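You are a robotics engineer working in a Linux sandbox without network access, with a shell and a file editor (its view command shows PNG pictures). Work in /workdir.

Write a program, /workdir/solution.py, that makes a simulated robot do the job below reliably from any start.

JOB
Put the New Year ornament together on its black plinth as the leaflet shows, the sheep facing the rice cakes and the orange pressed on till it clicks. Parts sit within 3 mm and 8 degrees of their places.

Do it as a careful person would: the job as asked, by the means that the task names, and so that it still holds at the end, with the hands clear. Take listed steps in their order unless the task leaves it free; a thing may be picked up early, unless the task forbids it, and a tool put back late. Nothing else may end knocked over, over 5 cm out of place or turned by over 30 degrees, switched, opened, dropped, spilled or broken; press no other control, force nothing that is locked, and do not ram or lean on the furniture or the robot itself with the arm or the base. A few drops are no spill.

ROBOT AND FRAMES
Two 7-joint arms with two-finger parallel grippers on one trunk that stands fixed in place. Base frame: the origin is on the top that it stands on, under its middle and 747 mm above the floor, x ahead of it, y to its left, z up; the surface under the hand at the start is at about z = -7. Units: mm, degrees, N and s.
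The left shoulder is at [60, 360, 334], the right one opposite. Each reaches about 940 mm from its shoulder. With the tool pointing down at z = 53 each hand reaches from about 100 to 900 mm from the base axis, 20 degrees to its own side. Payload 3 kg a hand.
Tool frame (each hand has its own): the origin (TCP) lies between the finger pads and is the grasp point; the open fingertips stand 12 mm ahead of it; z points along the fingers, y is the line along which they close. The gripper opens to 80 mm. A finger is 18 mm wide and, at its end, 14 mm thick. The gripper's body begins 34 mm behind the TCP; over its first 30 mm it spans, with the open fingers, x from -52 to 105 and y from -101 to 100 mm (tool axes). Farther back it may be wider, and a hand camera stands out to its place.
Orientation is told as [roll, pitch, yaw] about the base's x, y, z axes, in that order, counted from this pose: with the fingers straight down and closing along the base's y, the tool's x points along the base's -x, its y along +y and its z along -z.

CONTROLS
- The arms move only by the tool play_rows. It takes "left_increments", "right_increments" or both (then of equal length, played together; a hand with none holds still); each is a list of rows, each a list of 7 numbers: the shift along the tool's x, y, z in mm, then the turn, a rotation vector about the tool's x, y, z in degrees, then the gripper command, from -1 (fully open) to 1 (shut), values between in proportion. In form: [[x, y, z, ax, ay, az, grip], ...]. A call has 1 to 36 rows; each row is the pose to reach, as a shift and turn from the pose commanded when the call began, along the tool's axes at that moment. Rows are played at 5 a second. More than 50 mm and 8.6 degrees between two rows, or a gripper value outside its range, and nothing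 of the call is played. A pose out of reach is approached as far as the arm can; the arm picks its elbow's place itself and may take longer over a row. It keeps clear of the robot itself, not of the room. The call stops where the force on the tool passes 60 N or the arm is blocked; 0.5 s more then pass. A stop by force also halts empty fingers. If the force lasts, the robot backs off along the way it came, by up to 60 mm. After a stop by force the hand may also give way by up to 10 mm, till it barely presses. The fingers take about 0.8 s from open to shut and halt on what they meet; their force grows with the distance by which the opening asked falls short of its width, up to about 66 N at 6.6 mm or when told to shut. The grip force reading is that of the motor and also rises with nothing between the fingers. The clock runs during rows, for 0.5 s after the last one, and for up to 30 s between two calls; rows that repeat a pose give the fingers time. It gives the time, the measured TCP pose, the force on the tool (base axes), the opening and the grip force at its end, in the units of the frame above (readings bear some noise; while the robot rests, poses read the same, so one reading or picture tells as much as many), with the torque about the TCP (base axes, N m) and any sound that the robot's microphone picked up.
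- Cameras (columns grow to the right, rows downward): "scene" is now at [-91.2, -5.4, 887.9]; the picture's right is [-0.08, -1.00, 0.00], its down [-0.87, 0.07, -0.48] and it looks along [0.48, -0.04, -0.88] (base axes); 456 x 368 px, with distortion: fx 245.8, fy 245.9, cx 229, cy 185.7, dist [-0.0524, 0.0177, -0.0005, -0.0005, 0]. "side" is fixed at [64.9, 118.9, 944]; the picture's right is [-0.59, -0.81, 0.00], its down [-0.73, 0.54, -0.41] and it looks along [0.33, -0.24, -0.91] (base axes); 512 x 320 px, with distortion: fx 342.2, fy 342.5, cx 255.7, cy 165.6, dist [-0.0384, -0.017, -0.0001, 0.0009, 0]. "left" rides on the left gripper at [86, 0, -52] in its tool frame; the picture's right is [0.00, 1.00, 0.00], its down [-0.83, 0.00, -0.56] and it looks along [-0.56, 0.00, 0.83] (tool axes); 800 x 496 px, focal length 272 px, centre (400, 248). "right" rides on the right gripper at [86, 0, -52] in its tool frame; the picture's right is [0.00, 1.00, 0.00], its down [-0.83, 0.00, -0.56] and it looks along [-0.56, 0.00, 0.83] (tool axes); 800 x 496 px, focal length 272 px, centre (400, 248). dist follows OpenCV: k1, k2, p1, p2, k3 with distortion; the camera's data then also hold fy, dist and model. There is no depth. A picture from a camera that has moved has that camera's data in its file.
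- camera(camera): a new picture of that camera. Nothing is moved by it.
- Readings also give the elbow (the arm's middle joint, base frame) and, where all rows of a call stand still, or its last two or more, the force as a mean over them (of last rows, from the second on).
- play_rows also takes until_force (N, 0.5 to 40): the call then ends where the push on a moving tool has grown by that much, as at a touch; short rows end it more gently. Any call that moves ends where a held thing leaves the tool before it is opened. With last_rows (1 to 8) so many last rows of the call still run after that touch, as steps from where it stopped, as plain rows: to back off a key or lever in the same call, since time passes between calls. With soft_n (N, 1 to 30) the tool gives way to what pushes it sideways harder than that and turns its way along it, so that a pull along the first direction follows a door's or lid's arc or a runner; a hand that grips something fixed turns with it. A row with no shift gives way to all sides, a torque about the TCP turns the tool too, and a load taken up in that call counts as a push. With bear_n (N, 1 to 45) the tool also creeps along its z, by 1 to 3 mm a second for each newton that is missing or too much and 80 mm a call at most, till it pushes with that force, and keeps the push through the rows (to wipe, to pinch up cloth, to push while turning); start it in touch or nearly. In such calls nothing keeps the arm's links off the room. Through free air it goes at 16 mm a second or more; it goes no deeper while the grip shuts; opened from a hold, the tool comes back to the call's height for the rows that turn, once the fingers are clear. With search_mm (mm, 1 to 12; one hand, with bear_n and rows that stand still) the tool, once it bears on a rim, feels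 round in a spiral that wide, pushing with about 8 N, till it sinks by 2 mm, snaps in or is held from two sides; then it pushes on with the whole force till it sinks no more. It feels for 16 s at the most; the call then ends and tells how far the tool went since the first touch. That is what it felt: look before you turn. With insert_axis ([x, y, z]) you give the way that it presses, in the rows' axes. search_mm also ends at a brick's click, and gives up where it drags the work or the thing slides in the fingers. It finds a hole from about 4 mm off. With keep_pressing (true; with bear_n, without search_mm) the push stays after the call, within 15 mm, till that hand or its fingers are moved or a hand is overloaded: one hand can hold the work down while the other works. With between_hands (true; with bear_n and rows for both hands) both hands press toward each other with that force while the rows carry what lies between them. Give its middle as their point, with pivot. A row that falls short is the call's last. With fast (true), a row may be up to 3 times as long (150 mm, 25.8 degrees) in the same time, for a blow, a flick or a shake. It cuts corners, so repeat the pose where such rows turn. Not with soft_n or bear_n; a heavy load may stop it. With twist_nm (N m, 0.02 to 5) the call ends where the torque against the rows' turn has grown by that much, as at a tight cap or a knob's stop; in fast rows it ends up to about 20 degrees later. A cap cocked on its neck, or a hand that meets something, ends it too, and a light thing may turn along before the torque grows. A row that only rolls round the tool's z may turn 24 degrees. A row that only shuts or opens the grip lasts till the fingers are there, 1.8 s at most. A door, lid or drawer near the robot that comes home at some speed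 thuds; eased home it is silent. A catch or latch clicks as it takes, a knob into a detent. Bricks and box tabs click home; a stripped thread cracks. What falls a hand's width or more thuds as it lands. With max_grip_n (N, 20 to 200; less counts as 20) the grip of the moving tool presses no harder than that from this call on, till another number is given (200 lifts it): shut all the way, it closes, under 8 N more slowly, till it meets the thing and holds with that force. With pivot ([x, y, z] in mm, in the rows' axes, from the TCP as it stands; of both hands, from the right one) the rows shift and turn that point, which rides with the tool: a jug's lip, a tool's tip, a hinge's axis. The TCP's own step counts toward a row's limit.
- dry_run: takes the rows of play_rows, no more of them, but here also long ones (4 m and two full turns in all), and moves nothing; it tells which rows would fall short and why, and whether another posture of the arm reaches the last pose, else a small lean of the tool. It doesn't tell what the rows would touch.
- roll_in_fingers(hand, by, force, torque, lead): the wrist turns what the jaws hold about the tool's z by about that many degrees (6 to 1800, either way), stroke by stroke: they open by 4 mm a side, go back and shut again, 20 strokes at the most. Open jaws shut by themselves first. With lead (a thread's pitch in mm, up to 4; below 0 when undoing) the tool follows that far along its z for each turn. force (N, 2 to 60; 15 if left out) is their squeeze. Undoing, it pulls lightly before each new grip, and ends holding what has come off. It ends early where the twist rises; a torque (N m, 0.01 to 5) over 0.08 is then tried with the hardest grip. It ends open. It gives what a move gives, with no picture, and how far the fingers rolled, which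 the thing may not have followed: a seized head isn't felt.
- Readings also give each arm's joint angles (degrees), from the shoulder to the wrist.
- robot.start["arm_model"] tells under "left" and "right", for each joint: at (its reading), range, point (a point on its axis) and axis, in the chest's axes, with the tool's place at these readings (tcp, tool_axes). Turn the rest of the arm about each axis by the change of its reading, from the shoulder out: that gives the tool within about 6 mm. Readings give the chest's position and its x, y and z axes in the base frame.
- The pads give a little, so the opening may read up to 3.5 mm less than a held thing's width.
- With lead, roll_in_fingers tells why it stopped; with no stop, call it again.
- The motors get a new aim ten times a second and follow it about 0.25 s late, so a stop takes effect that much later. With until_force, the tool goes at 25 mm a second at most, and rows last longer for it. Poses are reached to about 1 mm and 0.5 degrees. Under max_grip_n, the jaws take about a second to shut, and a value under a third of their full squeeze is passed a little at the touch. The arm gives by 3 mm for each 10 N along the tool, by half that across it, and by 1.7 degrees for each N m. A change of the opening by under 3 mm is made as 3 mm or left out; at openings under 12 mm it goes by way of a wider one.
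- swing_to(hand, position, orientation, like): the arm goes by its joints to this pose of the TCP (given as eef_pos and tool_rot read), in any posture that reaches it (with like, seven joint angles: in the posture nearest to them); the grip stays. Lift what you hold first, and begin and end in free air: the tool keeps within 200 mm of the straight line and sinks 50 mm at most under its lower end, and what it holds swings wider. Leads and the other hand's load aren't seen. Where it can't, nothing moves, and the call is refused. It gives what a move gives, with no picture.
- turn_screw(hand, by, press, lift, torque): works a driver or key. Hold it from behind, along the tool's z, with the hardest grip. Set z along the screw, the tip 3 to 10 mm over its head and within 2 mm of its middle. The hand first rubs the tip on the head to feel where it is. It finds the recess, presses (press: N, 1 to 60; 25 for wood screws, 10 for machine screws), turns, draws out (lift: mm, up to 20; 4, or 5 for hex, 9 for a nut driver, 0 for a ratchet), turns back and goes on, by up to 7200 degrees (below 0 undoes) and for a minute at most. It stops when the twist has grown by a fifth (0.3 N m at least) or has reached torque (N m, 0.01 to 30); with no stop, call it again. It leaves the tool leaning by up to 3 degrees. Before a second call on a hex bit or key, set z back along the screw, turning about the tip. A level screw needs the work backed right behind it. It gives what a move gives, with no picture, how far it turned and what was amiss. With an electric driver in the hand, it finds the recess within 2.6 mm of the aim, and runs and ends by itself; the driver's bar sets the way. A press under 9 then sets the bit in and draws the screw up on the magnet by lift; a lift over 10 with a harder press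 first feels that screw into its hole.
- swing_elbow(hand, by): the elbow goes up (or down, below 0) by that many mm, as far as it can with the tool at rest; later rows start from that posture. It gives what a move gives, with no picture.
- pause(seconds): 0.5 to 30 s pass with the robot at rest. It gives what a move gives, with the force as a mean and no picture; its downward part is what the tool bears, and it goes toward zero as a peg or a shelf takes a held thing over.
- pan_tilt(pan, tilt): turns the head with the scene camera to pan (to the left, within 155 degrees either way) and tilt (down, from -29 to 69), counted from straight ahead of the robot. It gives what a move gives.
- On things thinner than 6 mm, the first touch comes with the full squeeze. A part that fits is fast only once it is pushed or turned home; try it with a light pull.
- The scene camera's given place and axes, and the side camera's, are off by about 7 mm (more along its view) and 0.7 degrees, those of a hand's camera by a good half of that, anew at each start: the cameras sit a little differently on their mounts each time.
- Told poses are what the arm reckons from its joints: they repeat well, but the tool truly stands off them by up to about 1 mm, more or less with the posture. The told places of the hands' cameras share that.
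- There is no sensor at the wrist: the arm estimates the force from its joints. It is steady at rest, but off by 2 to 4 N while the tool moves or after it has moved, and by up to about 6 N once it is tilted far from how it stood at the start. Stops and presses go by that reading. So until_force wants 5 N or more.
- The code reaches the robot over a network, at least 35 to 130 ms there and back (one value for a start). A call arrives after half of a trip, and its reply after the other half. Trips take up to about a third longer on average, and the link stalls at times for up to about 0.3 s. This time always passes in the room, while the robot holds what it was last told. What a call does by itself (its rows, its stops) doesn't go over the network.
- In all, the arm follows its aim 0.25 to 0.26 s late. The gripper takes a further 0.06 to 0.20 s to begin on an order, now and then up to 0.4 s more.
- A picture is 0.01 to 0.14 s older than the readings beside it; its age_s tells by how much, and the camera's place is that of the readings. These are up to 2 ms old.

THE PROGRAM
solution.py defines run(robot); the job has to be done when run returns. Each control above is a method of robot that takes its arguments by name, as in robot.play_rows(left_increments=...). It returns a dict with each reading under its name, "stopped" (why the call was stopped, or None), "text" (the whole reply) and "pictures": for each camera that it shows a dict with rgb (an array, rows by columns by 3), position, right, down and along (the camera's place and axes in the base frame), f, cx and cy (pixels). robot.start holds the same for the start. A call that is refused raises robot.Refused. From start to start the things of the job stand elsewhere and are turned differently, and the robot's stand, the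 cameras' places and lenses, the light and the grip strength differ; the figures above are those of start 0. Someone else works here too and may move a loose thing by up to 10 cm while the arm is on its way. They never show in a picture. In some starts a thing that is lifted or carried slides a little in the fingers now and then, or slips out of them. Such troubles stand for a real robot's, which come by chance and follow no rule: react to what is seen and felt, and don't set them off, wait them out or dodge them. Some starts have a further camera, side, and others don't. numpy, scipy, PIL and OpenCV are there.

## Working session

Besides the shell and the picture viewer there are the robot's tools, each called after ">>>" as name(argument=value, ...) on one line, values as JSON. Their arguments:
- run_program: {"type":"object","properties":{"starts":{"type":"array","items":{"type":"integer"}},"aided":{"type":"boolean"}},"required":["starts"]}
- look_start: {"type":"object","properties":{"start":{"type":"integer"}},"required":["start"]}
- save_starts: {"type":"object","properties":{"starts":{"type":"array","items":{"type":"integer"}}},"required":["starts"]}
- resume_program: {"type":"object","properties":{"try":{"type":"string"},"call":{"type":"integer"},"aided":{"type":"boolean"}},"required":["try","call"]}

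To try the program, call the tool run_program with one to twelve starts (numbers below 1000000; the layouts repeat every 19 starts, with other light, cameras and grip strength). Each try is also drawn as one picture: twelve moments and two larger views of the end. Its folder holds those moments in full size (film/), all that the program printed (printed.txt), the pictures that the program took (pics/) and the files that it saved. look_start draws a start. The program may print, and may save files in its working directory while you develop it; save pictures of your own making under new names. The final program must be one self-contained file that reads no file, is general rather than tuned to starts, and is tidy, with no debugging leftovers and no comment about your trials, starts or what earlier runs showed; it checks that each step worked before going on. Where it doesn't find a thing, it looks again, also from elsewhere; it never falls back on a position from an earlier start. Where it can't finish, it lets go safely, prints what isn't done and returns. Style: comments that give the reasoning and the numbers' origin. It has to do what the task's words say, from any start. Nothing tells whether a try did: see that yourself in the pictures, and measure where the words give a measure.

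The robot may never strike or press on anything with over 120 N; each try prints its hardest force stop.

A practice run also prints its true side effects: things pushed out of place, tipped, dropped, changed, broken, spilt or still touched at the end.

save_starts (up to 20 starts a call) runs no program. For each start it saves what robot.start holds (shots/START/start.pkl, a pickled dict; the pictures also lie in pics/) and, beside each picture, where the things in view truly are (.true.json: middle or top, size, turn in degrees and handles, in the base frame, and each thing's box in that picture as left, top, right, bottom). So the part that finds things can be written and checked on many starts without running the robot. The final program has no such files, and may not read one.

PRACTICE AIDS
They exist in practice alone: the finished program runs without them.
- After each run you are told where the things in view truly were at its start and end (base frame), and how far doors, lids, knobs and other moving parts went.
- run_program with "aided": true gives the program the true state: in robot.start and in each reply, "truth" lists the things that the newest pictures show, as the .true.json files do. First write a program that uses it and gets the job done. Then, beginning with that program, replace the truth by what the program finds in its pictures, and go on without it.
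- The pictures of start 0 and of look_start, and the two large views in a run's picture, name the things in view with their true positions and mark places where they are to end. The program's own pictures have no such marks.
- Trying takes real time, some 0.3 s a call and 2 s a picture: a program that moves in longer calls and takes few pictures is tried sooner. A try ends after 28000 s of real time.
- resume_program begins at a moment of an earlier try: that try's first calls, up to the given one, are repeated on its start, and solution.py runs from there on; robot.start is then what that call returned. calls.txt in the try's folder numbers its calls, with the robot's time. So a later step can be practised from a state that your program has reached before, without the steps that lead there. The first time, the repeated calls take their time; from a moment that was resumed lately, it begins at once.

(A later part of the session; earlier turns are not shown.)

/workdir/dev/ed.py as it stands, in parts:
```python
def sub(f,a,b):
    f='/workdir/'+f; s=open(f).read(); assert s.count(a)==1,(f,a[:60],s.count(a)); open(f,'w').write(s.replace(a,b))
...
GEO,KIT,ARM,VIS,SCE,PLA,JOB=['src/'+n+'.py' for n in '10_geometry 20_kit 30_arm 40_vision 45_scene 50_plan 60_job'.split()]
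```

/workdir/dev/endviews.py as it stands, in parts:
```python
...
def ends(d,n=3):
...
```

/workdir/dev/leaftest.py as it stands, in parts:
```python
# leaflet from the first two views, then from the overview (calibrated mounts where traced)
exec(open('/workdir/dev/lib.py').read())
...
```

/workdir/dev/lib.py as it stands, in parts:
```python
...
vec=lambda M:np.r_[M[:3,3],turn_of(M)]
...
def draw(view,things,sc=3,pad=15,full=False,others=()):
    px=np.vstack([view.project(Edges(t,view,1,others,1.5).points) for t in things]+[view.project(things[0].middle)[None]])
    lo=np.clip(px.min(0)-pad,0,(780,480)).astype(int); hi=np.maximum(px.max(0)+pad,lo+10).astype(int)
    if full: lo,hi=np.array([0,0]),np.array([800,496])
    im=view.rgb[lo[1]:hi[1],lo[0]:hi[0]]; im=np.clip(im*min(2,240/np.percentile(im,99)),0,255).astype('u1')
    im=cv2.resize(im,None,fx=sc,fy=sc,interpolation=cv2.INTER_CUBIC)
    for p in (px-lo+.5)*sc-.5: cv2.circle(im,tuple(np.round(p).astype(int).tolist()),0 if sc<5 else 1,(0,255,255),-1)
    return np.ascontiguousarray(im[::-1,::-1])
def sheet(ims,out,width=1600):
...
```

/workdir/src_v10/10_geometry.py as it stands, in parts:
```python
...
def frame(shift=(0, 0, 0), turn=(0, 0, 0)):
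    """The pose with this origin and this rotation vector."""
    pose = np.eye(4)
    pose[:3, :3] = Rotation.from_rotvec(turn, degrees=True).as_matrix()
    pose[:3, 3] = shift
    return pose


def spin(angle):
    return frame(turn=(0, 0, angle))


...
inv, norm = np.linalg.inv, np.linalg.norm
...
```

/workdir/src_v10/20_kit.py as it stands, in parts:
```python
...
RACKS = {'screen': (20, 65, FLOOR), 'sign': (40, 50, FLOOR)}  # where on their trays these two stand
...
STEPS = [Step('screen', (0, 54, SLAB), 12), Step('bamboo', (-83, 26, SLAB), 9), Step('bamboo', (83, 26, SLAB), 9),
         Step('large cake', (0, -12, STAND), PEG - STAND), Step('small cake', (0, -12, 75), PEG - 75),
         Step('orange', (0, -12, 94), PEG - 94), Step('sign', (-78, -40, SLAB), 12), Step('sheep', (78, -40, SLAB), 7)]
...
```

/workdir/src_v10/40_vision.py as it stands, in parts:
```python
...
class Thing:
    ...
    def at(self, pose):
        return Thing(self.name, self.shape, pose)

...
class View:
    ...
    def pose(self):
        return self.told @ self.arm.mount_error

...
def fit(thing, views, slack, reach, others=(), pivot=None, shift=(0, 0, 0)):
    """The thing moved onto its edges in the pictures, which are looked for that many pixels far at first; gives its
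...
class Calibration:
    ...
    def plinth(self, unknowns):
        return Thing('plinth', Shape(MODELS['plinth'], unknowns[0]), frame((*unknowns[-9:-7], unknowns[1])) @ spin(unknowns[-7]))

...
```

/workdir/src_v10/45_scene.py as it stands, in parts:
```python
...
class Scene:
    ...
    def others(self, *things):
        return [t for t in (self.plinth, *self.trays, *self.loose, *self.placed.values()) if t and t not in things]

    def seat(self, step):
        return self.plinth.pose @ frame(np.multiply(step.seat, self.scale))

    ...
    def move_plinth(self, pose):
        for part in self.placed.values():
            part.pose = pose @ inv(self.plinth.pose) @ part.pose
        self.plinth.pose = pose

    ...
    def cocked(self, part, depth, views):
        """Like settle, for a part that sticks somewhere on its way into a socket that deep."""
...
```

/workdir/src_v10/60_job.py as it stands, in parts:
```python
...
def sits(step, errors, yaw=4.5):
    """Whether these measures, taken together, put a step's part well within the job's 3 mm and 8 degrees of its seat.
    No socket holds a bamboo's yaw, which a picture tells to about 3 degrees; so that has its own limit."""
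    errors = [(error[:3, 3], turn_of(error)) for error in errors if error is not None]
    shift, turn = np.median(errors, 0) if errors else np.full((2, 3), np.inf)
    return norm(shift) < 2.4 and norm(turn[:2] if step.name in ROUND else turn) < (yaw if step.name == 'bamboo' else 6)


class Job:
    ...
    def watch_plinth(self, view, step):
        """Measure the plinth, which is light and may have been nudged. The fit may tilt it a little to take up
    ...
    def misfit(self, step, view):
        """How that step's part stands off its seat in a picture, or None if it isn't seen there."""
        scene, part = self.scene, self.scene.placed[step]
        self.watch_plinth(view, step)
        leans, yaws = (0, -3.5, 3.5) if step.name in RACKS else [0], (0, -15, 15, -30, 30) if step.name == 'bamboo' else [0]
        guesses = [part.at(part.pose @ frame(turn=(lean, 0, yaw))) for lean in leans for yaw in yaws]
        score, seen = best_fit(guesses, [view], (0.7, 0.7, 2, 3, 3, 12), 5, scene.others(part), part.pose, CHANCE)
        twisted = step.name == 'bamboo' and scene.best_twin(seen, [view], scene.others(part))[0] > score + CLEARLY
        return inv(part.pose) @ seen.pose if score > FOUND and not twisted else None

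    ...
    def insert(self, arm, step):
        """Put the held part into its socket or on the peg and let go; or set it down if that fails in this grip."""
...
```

View /workdir/v/a.png

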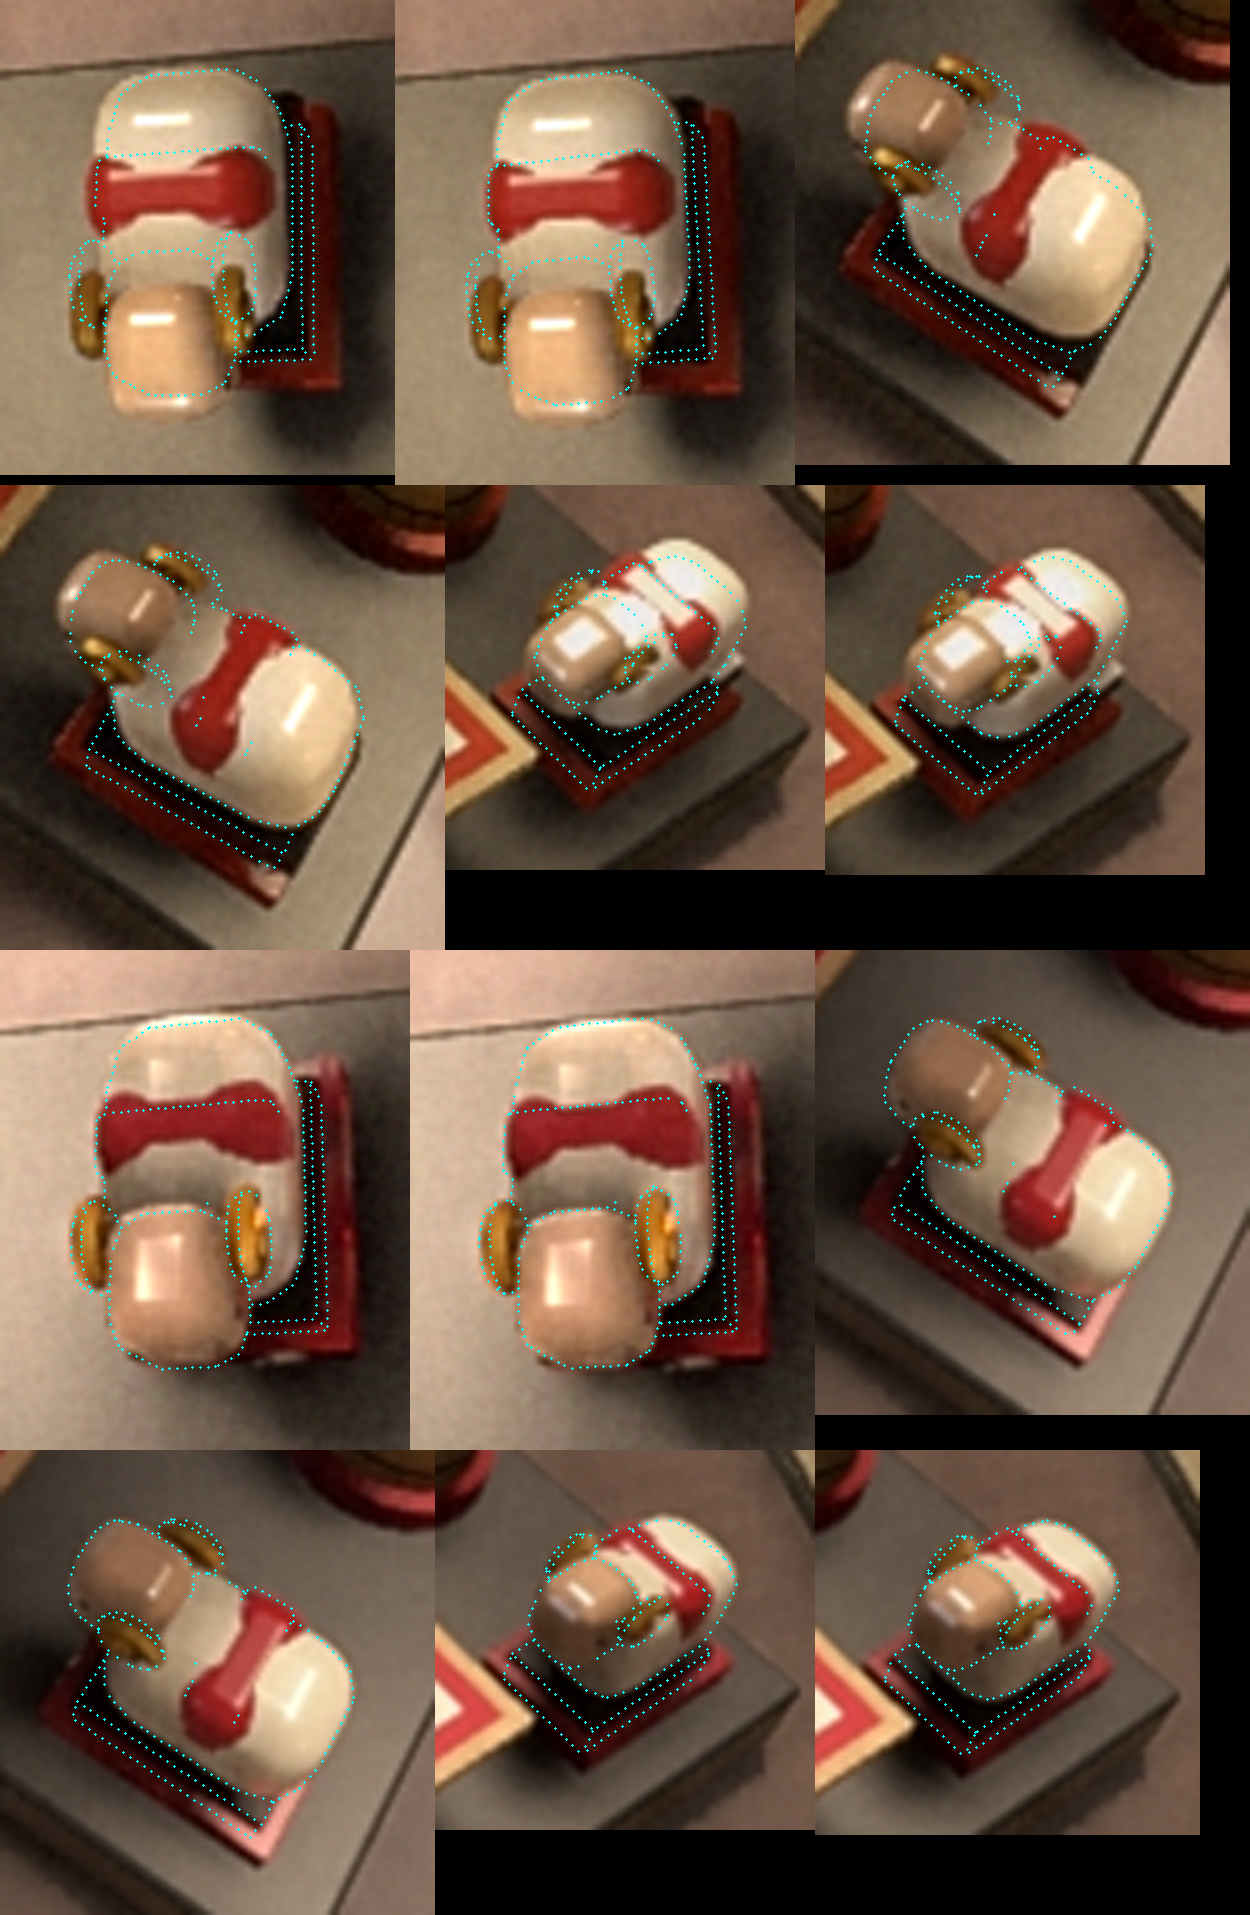

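```bash
cd /workdir; export OMP_NUM_THREADS=1 OPENBLAS_NUM_THREADS=1
(python3 dev/endviews.py $(cd runs; ls -d 051_* 045_* 044_* | grep -v 'start115\|start109') > /tmp/cache.log 2>&1 &)
cat > /tmp/s2.py <<'E'
exec(open('/workdir/dev/endviews.py').read())
for d in sys.argv[1:]:
    job,V=ends(d); sc=job.scene; step=STEPS[-1]
    job.watch_plinth(V[-2],step); part=sc.placed[step]
    s,seen=sc.cocked(sc.placed.pop(step),step.depth,V); sc.placed[step]=part; print(d,'cocked all','%.2f'%s,vec(inv(part.pose)@seen.pose))
    for v in V:
        e=job.misfit(step,v); part=sc.placed[step]; print(d,v.n)
        for x in 2,3,4,5:
            s,seen=fit(part.at(part.pose@frame((x,0,3.5),(0,-13,0))),[v],(0.7,0.7,2,3,3,12),5,sc.others(part),part.pose)
            print('    ',x,'%.2f'%s,vec(inv(part.pose)@seen.pose))
E
time python3 /tmp/s2.py 051_start132 051_start131; grep -n "'plinth'" -A8 src/20_kit.py | head -14; grep -n "'sign':\|'bamboo':\|'screen':" -A1 src/20_kit.py | head -12
```

```text
051_start132 cocked all 0.45 [  3.87   0.28   3.56   0.24 -13.19  -0.25]
051_start132 444
     2 0.44 [  2.58  -0.12   4.34   0.65 -11.4    0.17]
     3 0.42 [  3.34  -0.15   4.16   0.42 -12.5   -0.02]
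     4 0.45 [  4.12  -0.08   3.54  -0.   -13.34  -0.17]
     5 0.47 [  4.82  -0.04   2.95  -0.42 -14.24  -0.36]
051_start132 449
     2 0.47 [  2.85   0.09   3.18   0.07 -11.38   0.67]
     3 0.49 [  3.67   0.1    3.04  -0.21 -13.11   0.06]
     4 0.50 [  3.9    0.13   2.94  -0.26 -13.8   -0.3 ]
     5 0.49 [  4.43   0.13   2.68  -0.6  -15.01  -0.75]
051_start132 454
     2 0.47 [  2.44  -0.41   5.42   0.51 -13.65   0.05]
     3 0.49 [  3.23  -0.38   4.92  -0.02 -14.21  -0.03]
     4 0.48 [  4.    -0.28   4.49  -0.2  -14.78  -0.28]
     5 0.46 [  4.83  -0.12   4.04  -0.2  -15.28  -0.47]
051_start131 cocked all 0.46 [ 0.54  0.58 -0.48  0.4  -0.6  -0.5 ]
051_start131 528
     2 0.12 [  2.24  -0.14   3.73   0.57 -11.84  -0.84]
     3 0.21 [  3.25  -0.16   3.99   0.53 -11.37  -0.43]
     4 0.21 [  3.98  -0.14   3.27   0.36 -12.27  -0.91]
     5 0.22 [  4.77  -0.13   2.62  -0.08 -13.23  -0.98]
051_start131 533
     2 0.13 [  2.05  -0.41   2.94   0.83 -12.12  -3.49]
     3 0.25 [  3.49  -0.44   2.67   0.98 -10.21  -3.75]
     4 0.30 [  4.02  -0.48   2.27   0.5  -11.26  -4.11]
     5 0.28 [  4.75  -0.59   2.07   0.02 -12.82  -4.69]
051_start131 539
     2 0.25 [  2.15  -0.29   2.79   0.3  -11.26  -1.94]
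     3 0.25 [  3.03  -0.12   1.68  -0.18 -10.4   -0.87]
     4 0.29 [  4.23   0.05   2.78  -0.35 -10.25   0.45]
     5 0.34 [ 5.15  0.11  1.87 -0.75 -9.94  0.64]
38:    'plinth': [('black', box(108.7, 64, (0, SLAB))),
39-               *painted('red', walls((0, 54), (50.3, 3.3), 4.15, (SLAB, 31.8))),
40-               *painted('red', ring((-83, 26), 16.25, 19.75, (SLAB, 29)) + ring((83, 26), 16.25, 19.75, (SLAB, 29))),
41-               *painted('red', walls((-78, -40), (14.2, 3.3), 4.15, (SLAB, 31.8))),
42-               *painted('red', walls((78, -40), (16.3, 11.3), 3.15, (SLAB, 26.8))),
43-               *[(paint, box(half, (-12 - half, -12 + half), z)) for paint, half, z in (
44-                   ('wood', 24, (SLAB, 48.4)), ('wood', 39.2, (48.4, STAND - 0.1)), ('red', 35.85, (50, STAND)),
45-                   ('white', 31.1, (50, STAND + 0.1)))],
46-               ('wood', lathe([(3.95, STAND), (3.95, PEG - 1.5), (2.9, PEG)], (0, -12), 16))],
47:    'screen': [('black', board(50, 114.5)), ('gloss', box(50, 3.06, (114.5, 114.6))), ('gold', box(47.2, 3.11, (3, 112))),
48-               ('red', disc([(16.2, -3.16), (16.2, 3.16)], (0, 0, 90.5)))],
49:    'bamboo': [('wood', lathe([(16, 0), (16, 34)])), ('pine', lathe([(15.2, 34), (15.6, 36), (9, 41)])),
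50-               *[('dark', lathe([(16.2, z - 0.6), (16.2, z + 0.6)])) for z in (14.5, 26.5)],
--
56:    'sign': [('wood', board(14, 63.6))],
57-    'sheep': [('black', box(15.7, 10.7, (0, 8))), ('white', lump((1.2, 0, 20.7), (16.7, 11.3, 11.1), 0.49)),
--
64:RACKS = {'screen': (20, 65, FLOOR), 'sign': (40, 50, FLOOR)}  # where on their trays these two stand
65-RACK_DEPTH = 18
--
71:RESTS = {'screen': [(0, 0, 0), (90, 0, 0)],
real	0m5.278s
user	0m5.020s
sys	0m0.232s
```

```bash
cd /workdir; export OMP_NUM_THREADS=1 OPENBLAS_NUM_THREADS=1
sed -n 1,14p src/60_job.py; cat dev/mkresume.py | cut -c1-240; cat dev/mkinject.py | cut -c1-240; cat /tmp/cache.log | wc -l; ls runs/*/views.pkl | cut -d/ -f2 | tail -60 | tr '\n' ' '
```

```text
# ---------------------------------------------------------------- the job

HIGH = 365.0  # a swing that begins this high stays over the leaflet
BLIND = 185.0  # and at this height the hand is over any part, seen or not
ENTERED = 3.5  # a part that is this far below a socket's rim is past its chamfer
# Where a part that met a rim is tried next, round by round. It is least sure along the tool's x, which the camera looks along.
MISSES = [[(0, 0), (-1.2, 0), (1.2, 0), (0, 1.2), (0, -1.2), (-2.5, 0), (2.5, 0)],
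          [(0, 0), (2, 1.3), (-2, -1.3), (2, -1.3), (-2, 1.3)],
          [(0, 0), (4, 0), (-4, 0), (0, 2.4), (0, -2.4)]]
TRIES = 14  # looks, detours and tries for one step


# mkresume.py RUN view : builds solution.py that goes on from just after that view (use resume_program with the printed call)
import sys,pickle,base64,subprocess
d,n=sys.argv[1],int(sys.argv[2]); recs,end=pickle.load(open(f'/workdir/runs/{d}/views.pkl','rb'))
st=recs[n+1]['state'] if len(sys.argv)>3 else recs[n]['state']; st['busy']=recs[n]['side']
open('/tmp/resume.py','w').write(open('/workdir/dev/trace.py').read()+'''
import base64
_st=pickle.loads(base64.b64decode(%r))
def _restore(j):
    st,sc=_st,j.scene; sc.table=st['table']; sc.resize(st['scale']); T=lambda d:d and Thing(d[0],sc.shapes[d[0]],d[1].copy())
    sc.leaflet,sc.plinth=T(st['leaflet']),T(st['plinth']); sc.trays,sc.loose,pl=[[*map(T,st[k])] for k in ('trays','loose','placed')]
    sc.placed=dict(zip([STEPS[k] for k in st['steps']],pl)); j.clicked=5 in st['steps'] and 6 in st['steps']
    for a in j.arms:
        a.mount_error=st['mounts'][a.side]; h,a.opening=st['held'][a.side]; a.held=T(h)
        if a.held: a.holds,a.width=[a.held.pose],a.gap
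        if a.side==st['busy']: j.busy=a
Job.survey=_restore
_rinit=_Robot.__init__
def _ri(s,r):
    _rinit(s,r); s.start={**pickle.loads(base64.b64decode(%r)),**r.start}
_Robot.__init__=_ri
'''%(base64.b64encode(pickle.dumps(st)),base64.b64encode(pickle.dumps({'arm_model':pickle.load(open('/workdir/shots/0/start.pkl','rb'))['arm_model']}))))
subprocess.run(['/workdir/dev/build.sh','/tmp/resume.py'],cwd='/workdir'); print('call',recs[n]['call'])
# mkinject.py "{start: [(name, share of the way across)], ...}" -> /tmp/inj.py (dev only: lets go of a carried part to exercise the recovery)
import sys, pickle
plan = eval(sys.argv[1])
key = {tuple(pickle.load(open(f'/workdir/shots/{s}/start.pkl', 'rb'))['left_eef_pos']): v for s, v in plan.items()}
open('/tmp/inj.py', 'w').write('''
_PLAN = %r
_approach = Job.approach
def _inj(self, arm, legs):
    todo = _PLAN[min(_PLAN, key=lambda k: norm(np.subtract(k, self.robot.start['left_eef_pos'])))]
    if arm.held and todo and todo[0][0] == arm.held.name:
        _, share = todo.pop(0)
        if share >= 0: arm.travel(legs[0], legs[1][:int(round(share * len(legs[1])))])
        _p('INJECT', arm.held.name, share, (arm.pose @ arm.held.pose)[:3, 3].round()); print('inject', arm.held.name, share)
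        arm.robot.play_rows(**{arm.side + '_increments': [[0] * 6 + [1 - 2 * (arm.gap + 8) / 80]] * 2})
        arm.grip(0); arm.grip(0)
    return _approach(self, arm, legs)
Job.approach = _inj
''' % key)
0
036_start0 036_start1 036_start12 036_start16 037_start0 037_start10 037_start12 037_start16 037_start2 037_start4 038_start12 038_start13 038_start15 038_start18 038_start3 038_start5 038_start6 038_start9 039_start13 039_start15 039_start3 039_start6 039_start8 039_start9 040_start1 040_start16 040_start4 040_start6 041_start75 041_start76 041_start77 041_start78 041_start79 041_start80 041_start81 041_start82 041_start83 041_start84 041_start85 041_start86 042_start75 042_start77 042_start84 042_start85 043_start81 043_start82 043_start87 043_start88 043_start89 043_start90 043_start91 043_start92 043_start93 043_start94 043_start95 043_start96 046_start109 046_start115 048_start115 050_start115 
```

```bash
cd /workdir; export OMP_NUM_THREADS=1 OPENBLAS_NUM_THREADS=1
sed -n 62,98p src/20_kit.py | cut -c1-150
python3 - <<'E'
import sys; sys.path.insert(0,'dev')
from ed import *
sub(JOB,"""        leans, yaws = (0, -3.5, 3.5) if step.name in RACKS else [0], (0, -15, 15, -30, 30) if step.name == 'bamboo' else [0]
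        guesses = [part.at(part.pose @ frame(turn=(lean, 0, yaw))) for lean in leans for yaw in yaws]
""","""        guesses = [part.at(part.pose @ error) for error in [np.eye(4), *ASKEW.get(step.name, [])]]
""")
sub(JOB,"""TRIES = 14  #""","""# How a part may stand askew at its seat: a board leans in its slot, a bamboo is turned, or the sheep has an edge
# of its 31 by 21 mm base on the 7 mm high rim. A fit from the straight pose doesn't get that far by itself.
ASKEW = {**dict.fromkeys(RACKS, [frame(turn=(lean, 0, 0)) for lean in (-3.5, 3.5)]),
         'bamboo': [spin(yaw) for yaw in (-15, 15, -30, 30)],
         'sheep': [frame((3.5 * x, 3.5 * y, 3.5), (19 * y, -13 * x, 0)) for x, y in ((1, 0), (-1, 0), (0, 1), (0, -1))]}
TRIES = 14  #""")
E
cat > dev/falsepass.py <<'E'
# falsepass.py RUN.. : (1) does a well seated part pass; (2) would a wrongly seated one (seat moved by the inverse error) pass
exec(open('/workdir/dev/endviews.py').read())
from collections import Counter
rng=np.random.default_rng(0)
def wrongs(name):
    o=rng.uniform(1.5,5)
    if name=='sheep': return {**{f'rim{x}{y}':frame((o*x,o*y,3.5),(19*y,-13*x,0)) for x,y in((1,0),(-1,0),(0,1),(0,-1))},'top':frame((1,1,6.8),(0,0,4))}
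    if name=='sign': return {'end+':frame((o,0,5),(0,-20,0)),'end-':frame((-o,0,5),(0,20,0)),'high':frame((0,0,5))}
    if name=='screen': return {'end+':frame((o,0,6),(0,-7,0)),'end-':frame((-o,0,6),(0,7,0)),'high':frame((0,0,5))}
    if name=='bamboo':
        a=spin(rng.uniform(0,360)); return {'rim':a@frame((o,0,4.5),(0,-16,0))@inv(a),'top':a@frame((3,0,9))@inv(a),'high':frame((0,0,4.5)),'yaw':spin(rng.choice((-1,1))*rng.uniform(9,14))}
    return {'high':frame((0,0,rng.uniform(4,7)),(3,0,0))}
n,bad1,bad2=Counter(),Counter(),Counter()
for d in sys.argv[1:]:
    job,V=ends(d)
    if not job: continue
    sc=job.scene; P=[]
    for v in V:
        job.watch_plinth(v,STEPS[-1]); P.append(sc.plinth.pose)
    def wp(view,step): sc.move_plinth(P[V.index(view)]); sc.placed[step].pose=sc.seat(step)@inv(W)
    job.watch_plinth=wp; out=[]
    for step in STEPS:
        for key,W in {**wrongs(step.name),'ok':np.eye(4)}.items():
            es=[job.misfit(step,v) for v in V[(0 if step.name=='sheep' else 1):]]
            one,two=sits(step,es[:1]),sits(step,es[-2:],yaw=6.5); k=step.name,key; n[k]+=1
            bad1[k]+=one!=(key=='ok'); bad2[k]+=two!=(key=='ok')
            if two!=(key=='ok'): out.append('%s/%s'%k)
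    print(d,*out,flush=True)
for k in n: print(k,n[k],'wrong verdict: one view',bad1[k],'two views',bad2[k])
E
time python3 dev/falsepass.py $(cd runs; ls -d 043_* 041_start7* 046_*) 2>&1 | tail -50
```

```text
    'leaflet': [('paper', np.array([[x, y, z] for x in (-210, 210) for y, z in ((-96, 5), (-94, 5), (52, 263), (54, 263))]))],
    'easel': [('paper', np.array([[x, y, z] for x in (-210, 210) for y, z in ((-98, 0), (-98, 7), (50, 266), (56, 266), (96, 0))]))]}
RACKS = {'screen': (20, 65, FLOOR), 'sign': (40, 50, FLOOR)}  # where on their trays these two stand
RACK_DEPTH = 18
for part, half in ('screen', 51), ('sign', 15):
    MODELS[part + ' tray'] = MODELS['tray'] + painted('grey', walls(RACKS[part][:2], (half, 3.8), 4.3, (FLOOR, FLOOR + RACK_DEPTH)))

# The ways that a loose part can lie, as rotation vectors; the first is upright.
ON_SIDE = [(0, 90, 0), (0, -90, 0), (90, 0, 0), (-90, 0, 0)]
RESTS = {'screen': [(0, 0, 0), (90, 0, 0)],
         'sign': [(tilt, 0, 0) for tilt in (0, 90, 79, 101)],  # the last two with one end on a tray's rim
         'large cake': [(0, tilt, 0) for tilt in (0, 90, 180)], 'small cake': [(0, tilt, 0) for tilt in (0, 90, 180)],
         'orange': [(0, tilt, 0) for tilt in (0, 50, 90, 137, 180)],  # the flats of its profile
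         'bamboo': [(0, 0, 0), *ON_SIDE],
         'sheep': [(0, 0, 0), *ON_SIDE, (0, 165, 0)]}
ROUND = ('large cake', 'small cake', 'orange')
# Poses that a part may be mistaken for: a bamboo's three canes look much alike, and so do a round part's two ends.
TWINS = {'bamboo': [spin(a) for a in range(30, 360, 30)],
         **{name: [frame((0, 0, 2 * waist), (180, 0, 0))] for name, waist in zip(ROUND, (11, 9, 11.6))}}

# The leaflet's steps: the part, its seat on the plinth, and how far over the seat its socket or the peg begins.
Step = collections.namedtuple('Step', 'name seat depth')
STEPS = [Step('screen', (0, 54, SLAB), 12), Step('bamboo', (-83, 26, SLAB), 9), Step('bamboo', (83, 26, SLAB), 9),
         Step('large cake', (0, -12, STAND), PEG - STAND), Step('small cake', (0, -12, 75), PEG - 75),
         Step('orange', (0, -12, 94), PEG - 94), Step('sign', (-78, -40, SLAB), 12), Step('sheep', (78, -40, SLAB), 7)]

# Where a part may be pinched: a point between the pads, the yaws of the hand (0 closes from front to back),
# a cost for a hold that is less sure, and maybe a turn of the hand to close from top to bottom. The pads always
# meet a part squarely, or they would squeeze it out.
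PINCHES = {'screen': [((0, 0, 88), (0, 180), 0), ((0, 0, 98), (0, 180), 0.6)],
           'sign': [((0, 0, 53), (0, 180), 0), ((0, 0, 53), (90, 270), 0.5)],
           # Its three canes lie still between the pads only with two against one; else they may roll.
           'bamboo': [((0, 0, 52), (60, 120, 240, 300), 0), ((0, 0, 52), (0, 180), 1), ((0, 0, 52), range(30, 360, 60), 1.3),
                      ((0, 0, 24), range(0, 360, 15), 0.1)],
           'large cake': [((0, 0, 11), [0], 0)], 'small cake': [((0, 0, 9), [0], 0)], 'orange': [((0, 0, 12), [0], 0)],
           'sheep': [((2, 0, 23), (0, 180), 0), ((0, 0, 27), (90, 270), 0.5),
                     *[((4.5, 0, 16), (0, 180), 1, (turn, 0, 0)) for turn in (-90, 90)]]}
041_start75 bamboo/high bamboo/high sign/end-
041_start76 bamboo/high bamboo/yaw bamboo/high sign/end-
041_start77 bamboo/high sign/end+ sign/end- sign/high
041_start78 bamboo/high sign/end- sign/high
041_start79 bamboo/high sign/end+ sign/end- sign/high
043_start81 bamboo/top sign/end+ sign/end-
043_start82 bamboo/high sign/end- sign/high
043_start87 screen/high bamboo/high bamboo/high sign/end- sign/high
043_start88 bamboo/high bamboo/high bamboo/yaw sign/end- sign/high
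043_start89 screen/high bamboo/high large cake/ok sign/end+ sign/high
043_start90 bamboo/high bamboo/high large cake/ok sign/end+ sign/end- sign/high sheep/top
043_start91 bamboo/high bamboo/high sign/end- sign/high
043_start92 bamboo/high sign/end+ sign/end- sign/high
043_start93 bamboo/high bamboo/rim bamboo/high sign/end-
043_start94 bamboo/high sign/high
043_start95 bamboo/high sign/end- sign/high
043_start96 bamboo/top bamboo/high bamboo/top bamboo/high bamboo/yaw sign/end-
046_start109 bamboo/high bamboo/high sign/end- sign/high
046_start115 bamboo/high bamboo/high sign/end- sign/high
('screen', 'end+') 19 wrong verdict: one view 0 two views 0
('screen', 'end-') 19 wrong verdict: one view 0 two views 0
('screen', 'high') 19 wrong verdict: one view 1 two views 2
('screen', 'ok') 19 wrong verdict: one view 0 two views 0
('bamboo', 'rim') 38 wrong verdict: one view 0 two views 1
('bamboo', 'top') 38 wrong verdict: one view 2 two views 3
('bamboo', 'high') 38 wrong verdict: one view 22 two views 28
('bamboo', 'yaw') 38 wrong verdict: one view 0 two views 3
('bamboo', 'ok') 38 wrong verdict: one view 1 two views 0
('large cake', 'high') 19 wrong verdict: one view 0 two views 0
('large cake', 'ok') 19 wrong verdict: one view 9 two views 2
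('small cake', 'high') 19 wrong verdict: one view 0 two views 0
('small cake', 'ok') 19 wrong verdict: one view 2 two views 0
('orange', 'high') 19 wrong verdict: one view 1 two views 0
('orange', 'ok') 19 wrong verdict: one view 0 two views 0
('sign', 'end+') 19 wrong verdict: one view 5 two views 6
('sign', 'end-') 19 wrong verdict: one view 17 two views 17
('sign', 'high') 19 wrong verdict: one view 16 two views 14
('sign', 'ok') 19 wrong verdict: one view 1 two views 0
('sheep', 'rim10') 19 wrong verdict: one view 0 two views 0
('sheep', 'rim-10') 19 wrong verdict: one view 0 two views 0
('sheep', 'rim01') 19 wrong verdict: one view 0 two views 0
('sheep', 'rim0-1') 19 wrong verdict: one view 0 two views 0
('sheep', 'top') 19 wrong verdict: one view 0 two views 1
('sheep', 'ok') 19 wrong verdict: one view 1 two views 0
real	4m37.675s
user	4m33.267s
sys	0m1.236s
```

```bash
cd /workdir; export OMP_NUM_THREADS=1 OPENBLAS_NUM_THREADS=1
cat > /tmp/s3.py <<'E'
exec(open('/workdir/dev/endviews.py').read())
from collections import defaultdict
S=defaultdict(list); ims=[]
Ws={'sign':{'ok':np.eye(4),'end+':frame((3,0,5),(0,-20,0)),'end-':frame((-3,0,5),(0,20,0)),'end10':frame((-1,0,9),(0,10,0)),'high':frame((0,0,5)),'high9':frame((0,0,9))},
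    'bamboo':{'ok':np.eye(4),'high':frame((0,0,4.5)),'top':frame((2,2,9)),'rim':frame((3,0,4.5),(0,-16,0))},
    'screen':{'ok':np.eye(4),'high':frame((0,0,5)),'end':frame((3,0,6),(0,-7,0))},'sheep':{'ok':np.eye(4),'top':frame((1,1,6.8)),'rim':frame((3.5,0,3.5),(0,-13,0))}}
for d in sys.argv[1:]:
    job,V=ends(d)
    if not job: continue
    sc=job.scene
    for v in V[1:]:
        job.watch_plinth(v,STEPS[-1])
        for step in STEPS:
            for key,W in Ws.get(step.name,{}).items():
                part=sc.placed[step]; g=part.at(part.pose@inv(W)); s,seen=fit(g,[v],(0.7,0.7,2,3,3,12),5,sc.others(part),g.pose); S[step.name,key].append(s)
                if step.name=='sign' and d==sys.argv[1] and key in('ok','end-','high'): ims.append(draw(v,[seen],4))
for k,s in S.items(): print(k,np.percentile(s,(0,5,25,50,75,95,100)))
sheet(ims,'/workdir/v/a.png')
E
time python3 /tmp/s3.py $(cd runs; ls -d 043_* 041_start7* 046_*); wc -l /tmp/cache.log
```

```text
('screen', 'ok') [0.45 0.47 0.53 0.56 0.6  0.68 0.7 ]
('screen', 'high') [0.2  0.22 0.25 0.28 0.3  0.35 0.37]
('screen', 'end') [0.05 0.07 0.09 0.1  0.11 0.13 0.15]
('bamboo', 'ok') [0.   0.38 0.45 0.5  0.55 0.59 0.61]
('bamboo', 'high') [0.   0.23 0.38 0.45 0.51 0.57 0.59]
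('bamboo', 'top') [0.   0.11 0.14 0.18 0.22 0.26 0.3 ]
('bamboo', 'rim') [0.   0.07 0.1  0.11 0.15 0.22 0.23]
('sign', 'ok') [0.   0.49 0.64 0.74 0.79 0.85 0.88]
('sign', 'end+') [0.   0.07 0.11 0.14 0.18 0.21 0.25]
('sign', 'end-') [0.   0.06 0.1  0.14 0.23 0.27 0.32]
('sign', 'end10') [0.   0.12 0.19 0.27 0.33 0.43 0.49]
('sign', 'high') [0.   0.31 0.4  0.47 0.5  0.58 0.64]
('sign', 'high9') [0.   0.31 0.43 0.49 0.59 0.65 0.71]
('sheep', 'ok') [0.4  0.43 0.47 0.5  0.55 0.6  0.61]
('sheep', 'top') [0.07 0.08 0.1  0.12 0.13 0.2  0.26]
('sheep', 'rim') [0.22 0.25 0.3  0.31 0.33 0.38 0.39]
0 /tmp/cache.log
real	0m31.730s
user	0m30.468s
sys	0m0.795s
```

View /workdir/v/a.png

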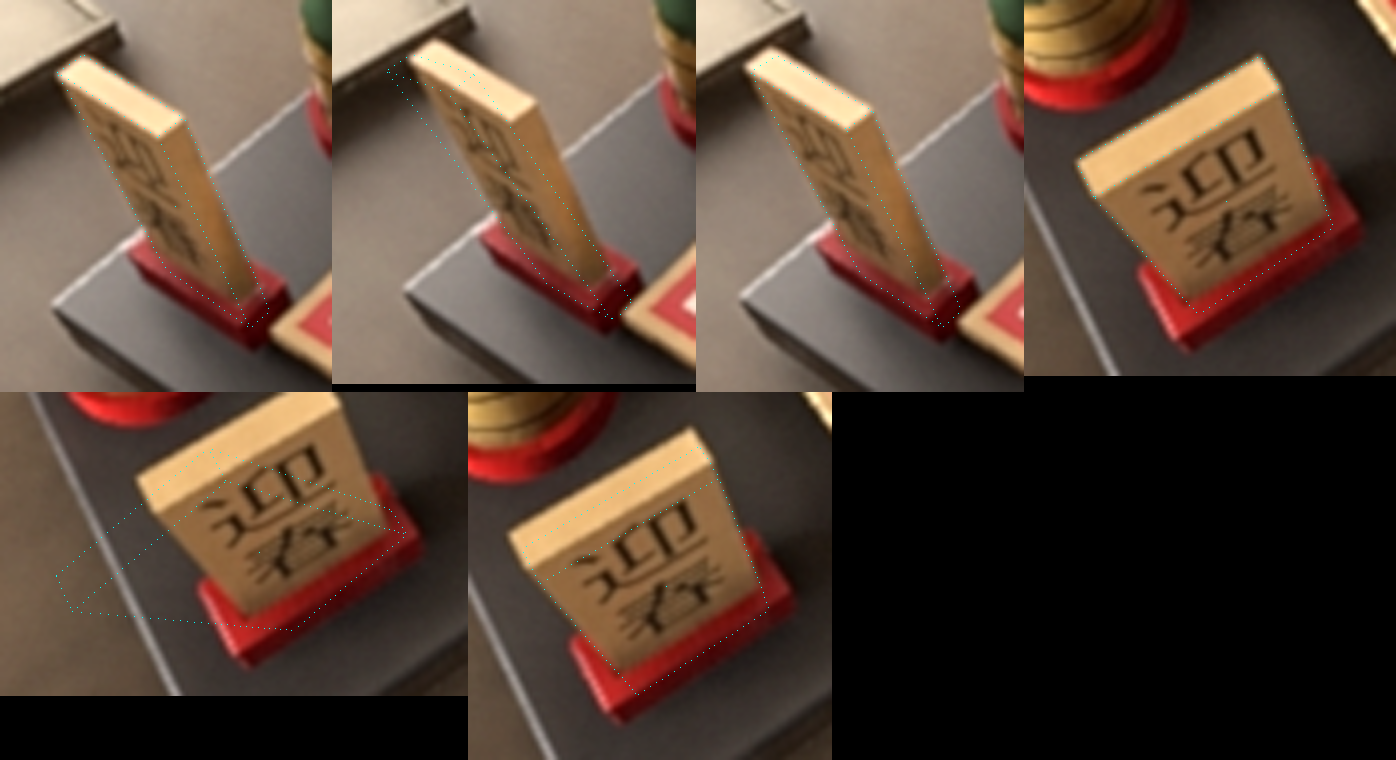

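```bash
cd /workdir; export OMP_NUM_THREADS=1 OPENBLAS_NUM_THREADS=1
grep -n "misfit\|sits" src/*.py | cut -c1-170; tail -n +70 dev/trace.py | cut -c1-250; grep -h "misfit" runs/043_start96/trace.txt | head -4 | cut -c1-160
for n in screen bamboo "large cake" "small cake" orange sign sheep; do echo "$n: $(cat runs/04[1-8]*/trace.txt runs/039*/trace.txt runs/050*/trace.txt | grep -c "= misfit $n") None: $(cat runs/04[1-8]*/trace.txt runs/039*/trace.txt runs/050*/trace.txt | grep "= misfit $n" | grep -c None)"; done
grep "= misfit" runs/04[1-8]*/trace.txt runs/039*/trace.txt runs/050*/trace.txt | grep None | sed 's/runs.//; s/.trace.txt: *[0-9]* *[0-9]* *= misfit//; s/-> None//' | tr '\n' ';'; ls runs/*/cal.pkl | wc -l
```

```text
src/30_arm.py:18:CAMERA, SIGHT = np.array([86., 0, -52]), np.array([-0.56, 0, 0.83])  # where its camera sits and looks
src/30_arm.py:184:        self.mount_error = np.eye(4)  # how its camera truly sits, counted from its told pose
src/60_job.py:20:def sits(step, errors, yaw=4.5):
src/60_job.py:194:        """Measure how the part sits in the fingers; it may have slid between the pads, or turned there.
src/60_job.py:243:    def misfit(self, step, view):
src/60_job.py:258:        """Make sure that a part sits in its place, looking from other sides while that is in doubt.
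src/60_job.py:260:        scene, views, errors = self.scene, list(views), [self.misfit(step, view) for view in views]
src/60_job.py:262:        while not sits(step, errors, **limits) and (view := next(further, None)):
src/60_job.py:265:            errors.append(self.misfit(step, view))
src/60_job.py:266:        if sits(step, errors, **limits):
src/60_job.py:429:            if sits(step, [self.misfit(step, arm.look())]) or checks:
for _name in 'do', 'take', 'insert', 'search_table', 'look_round', 'press', 'press_from_above', 'slide_plinth', 'draw_out', 'straighten', 'put_down', 'dip', 'lower', 'inspect', 'verify', 'aim', 'finish': _wrap(Job, _name, True)
_wrap(Job, 'recheck'); _wrap(Job, 'bring'); _wrap(Job, 'misfit'); _wrap(Job, 'look_at')
_wrap(Job, 'watch_held', after=lambda j, arm, *a: arm.held and unfold(inv(arm.held.pose)))
_wrap(Job, 'watch_plinth', after=lambda j, *a: _show(j.scene.plinth))
_wrap(Scene, 'find'); _wrap(Job, 'fetch'); _wrap(Job, 'way_to'); _wrap(Arm, 'feel')
_settle = Scene.pin_down
def _st(self, thing, views, others, *a, **k):
    r = _settle(self, thing, views, others, *a, **k)
    if sys._getframe(1).f_code.co_name in ('take', 'insert', 'find_missing', 'seated'): _p('settle', thing.name, _show(views), '%.2f' % r[0], _vec(inv(thing.pose) @ r[1].pose))
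    return r
import sys
Scene.pin_down = _st
_bf = best_fit
def best_fit(guesses, views, *a, **k):
    r = _bf(guesses, views, *a, **k); who = sys._getframe(1).f_code.co_name
    if who in ('sits', 'verify', 'fitted') and sys._getframe(2).f_code.co_name != 'cocked':
        g = guesses[0].pose; ref = views[0].tool if who == 'fitted' else g
        _p('  fit', who, r[1].name, len(guesses), '%.2f' % r[0], _vec(inv(ref) @ r[1].pose @ inv(ref @ views[0].arm.holds[-1] if who == 'fitted' else g) @ ref).round(1))
    return r
_run = run
def run(robot):
    try: (globals().get('dev_run') or _run)(_Robot(robot))
    except Exception: _p(traceback.format_exc()); print(traceback.format_exc()[-600:])
    finally: pickle.dump((_views, _job[0] and _state()), open('views.pkl', 'wb'))
 160  107        = misfit screen view32 -> [  0.3   0.1   0.4  -9.   14.1 179.2  -0. ] 
 197  115        = misfit bamboo view40 -> [  -0.1   -0.5   -0.2   46.4   71.8 -164.6    0. ] 
 267  172        = misfit bamboo view56 -> [   0.1   -0.6    0.2 -175.4  179.6    4.    -0. ] 
 321  186        = misfit large cake view70 -> [   0.6    0.2    0.2 -124.8 -160.8  -79.1    0. ] 
screen: 186 None: 17
bamboo: 181 None: 1
large cake: 31 None: 0
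small cake: 34 None: 3
orange: 47 None: 6
sign: 91 None: 0
sheep: 90 None: 0
041_start76 orange view68  ;041_start76 orange view69  ;041_start76 orange view70  ;041_start76 orange view71  ;042_start75 screen view68  ;042_start75 screen view69  ;042_start75 screen view70  ;042_start77 screen view121  ;042_start77 screen view124  ;042_start84 screen view110  ;042_start84 screen view122  ;042_start85 screen view27  ;042_start85 screen view28  ;042_start85 screen view29  ;043_start88 small cake view57  ;043_start88 bamboo view84  ;043_start93 screen view26  ;043_start93 screen view29  ;043_start94 small cake view76  ;043_start96 orange view106  ;043_start96 orange view107  ;039_start3 small cake view57  ;039_start6 screen view146  ;039_start6 screen view147  ;039_start6 screen view148  ;039_start6 screen view149  ;039_start6 screen view150  ;11
```

```bash
cd /workdir; for r in 042_start77 042_start84 043_start93; do echo == $r; grep "misfit screen\|> verify screen\|! verify\|> straighten\|> inspect" runs/$r/trace.txt | cut -c1-110; done; echo; grep "misfit orange\|> verify orange\|! verify\|> press_from" runs/043_start96/trace.txt | cut -c1-110
```

```text
== 042_start77
 144  154      > verify screen ()
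 149  154        = misfit screen view31 -> [   0.1   -0.     0.4  -89.6 -126.2 -128.2    0. ] 
 191  157      > verify screen ()
 196  157        = misfit screen view39 -> [   0.1    0.     0.3  -86.6 -123.3 -130.8    0. ] 
 232  159      > verify screen ()
 237  160        = misfit screen view47 -> [  -0.2   -0.     0.3   44.5   68.  -166.6    0. ] 
 276  163      > verify screen ()
 281  164        = misfit screen view57 -> [  -0.1    0.     0.3  -62.8  -93.5 -153.7    0. ] 
 318  166      > verify screen ()
 323  166        = misfit screen view65 -> [   0.2   -0.     0.3  -77.4 -112.4 -140.3    0. ] 
 359  169      > verify screen ()
 364  169        = misfit screen view73 -> [  -0.4   -0.     0.1  168.9 -179.    17.1    0. ] 
 400  172      > verify screen ()
 405  172        = misfit screen view81 -> [  -0.1   -0.     0.2 -149.6 -173.5  -47.6    0. ] 
 467  180      > verify screen ()
 472  180        = misfit screen view95 -> [  -0.3   -0.     0.2 -165.3 -178.4  -22.9    0. ] 
 509  183      > verify screen ()
 514  184        = misfit screen view103 -> [  -0.2    0.     0.2  167.5 -178.7   20.1    0. ] 
 550  186      > verify screen ()
 555  187        = misfit screen view111 -> [  -0.3    0.     0.3  178.7 -179.6    2.3    0. ] 
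 590  189      > verify screen ()
 595  190        = misfit screen view119 -> [  0.   -0.1   0.3 172.  177.6 -12.6   0. ] 
 595  190    > straighten screen
 608  190      = misfit screen view121 -> None 
 608  190      > verify screen ()
 613  191        = misfit screen view122 -> [  0.2  -0.    0.5 174.8 177.7  -7.3   0. ] 
 620  191      = misfit screen view124 -> None 
 630  191      > verify screen (view125)
 630  192        = misfit screen view125 -> [ -0.   -0.1   0.4 115.8 152.6 -95.2   0. ] 
 677  195      > verify screen ()
 682  196        = misfit screen view135 -> [  -0.3   -0.     0.1 -101.4 -139.4 -113.8    0. ] 
== 042_start84
 118  119      > verify screen ()
 123  120        = misfit screen view24 -> [   0.2    0.1    0.3    5.1    8.1 -179.7    0. ] 
 162  126      > verify screen ()
 167  126        = misfit screen view32 -> [  0.    0.1  -0.5 -89.6 126.6 127.5  -0. ] 
 201  133      > verify screen ()
 206  134        = misfit screen view40 -> [   0.1    0.1   -0.5 -113.1  150.2   98.7   -0. ] 
 234  140      > verify screen ()
 239  140        = misfit screen view48 -> [  0.1   0.2  -0.4 -18.4  29.1 177.6  -0. ] 
 276  146      > verify screen ()
 281  147        = misfit screen view56 -> [   0.1    0.1   -0.3 -159.4 -177.1  -32.     0. ] 
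 317  153      > verify screen ()
 322  153        = misfit screen view64 -> [ -0.1  -0.   -0.1 -24.3  38.4 175.7  -0. ] 
 359  160      > verify screen ()
 364  161        = misfit screen view72 -> [ -0.2  -0.   -0.1 -52.   79.2 161.5  -0. ] 
 393  167      > verify screen ()
 398  168        = misfit screen view80 -> [   0.1    0.1   -0.4 -121.2  156.9   87.5   -0. ] 
 434  174      > verify screen ()
 439  174        = misfit screen view88 -> [   0.1    0.1   -0.5 -138.5  168.3   63.5   -0. ] 
 474  180      > verify screen ()
 479  181        = misfit screen view96 -> [ -0.1  -0.   -0.6 -84.6 121.  132.8  -0. ] 
 512  187      > verify screen ()
 517  188        = misfit screen view104 -> [   0.1    0.2   -0.2  177.5 -175.8    4.2    0. ] 
 517  188    > straighten screen
 522  188      = misfit screen view106 -> [   0.1    0.2   -0.   178.3 -175.6    2.2    0. ] 
 532  188      > verify screen (view107)
 532  189        = misfit screen view107 -> [  0.1  -0.6  -0.5 171.8 175.2 -12.7   0. ] 
 532  189    > straighten screen
 536  189      = misfit screen view109 -> [  0.2  -0.5  -0.4 175.6 175.6  -6.9   0. ] 
 546  189      > verify screen (view110)
 546  189        = misfit screen view110 -> None 
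 551  190        = misfit screen view111 -> [ -0.1   0.1  -0.1 -24.8  39.3 175.5  -0. ] 
 580  197      > verify screen ()
 585  197        = misfit screen view119 -> [   0.3    0.3   -0.5  177.3 -175.7    4.5    0. ] 
 585  197    > straighten screen
 590  198      = misfit screen view121 -> [   0.1    0.2    0.2 -179.  -175.6   -1.9    0. ] 
 600  198      > verify screen (view122)
 600  198        = misfit screen view122 -> None 
 605  199        = misfit screen view123 -> [   0.1    0.1   -0.4 -166.6  178.6   21.    -0. ] 
== 043_start93
 117   63      > verify screen ()
 122   64        = misfit screen view24 -> [ -0.1  -0.1   0.4 177.7 178.   -3.2   0. ] 
 122   64    > straighten screen
 126   64      = misfit screen view26 -> None 
 126   64      > verify screen ()
 131   65        = misfit screen view27 -> [ -0.3  -0.1   0.3 176.8 177.8  -5.6   0. ] 
 135   65      = misfit screen view29 -> None 
 145   65      > verify screen (view30)
 145   66        = misfit screen view30 -> [  -0.     0.2    0.    26.4   41.1 -175.1    0. ] 
 479  245  > inspect
 491  246    > verify screen (view106, view107)
 491  246      = misfit screen view106 -> [  -0.    -0.    -0.6 -103.8  141.5  110.8   -0. ] 
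 491  246      = misfit screen view107 -> [  -0.2   -0.     0.3   87.  -124.1  130.2    0. ] 

 471  249      > verify orange (view106)
 471  249        = misfit orange view106 -> None 
 476  249        = misfit orange view107 -> None 
 481  249        = misfit orange view108 -> [  -0.3    0.2    0.6  138.9 -170.4   57.     0. ] 
```

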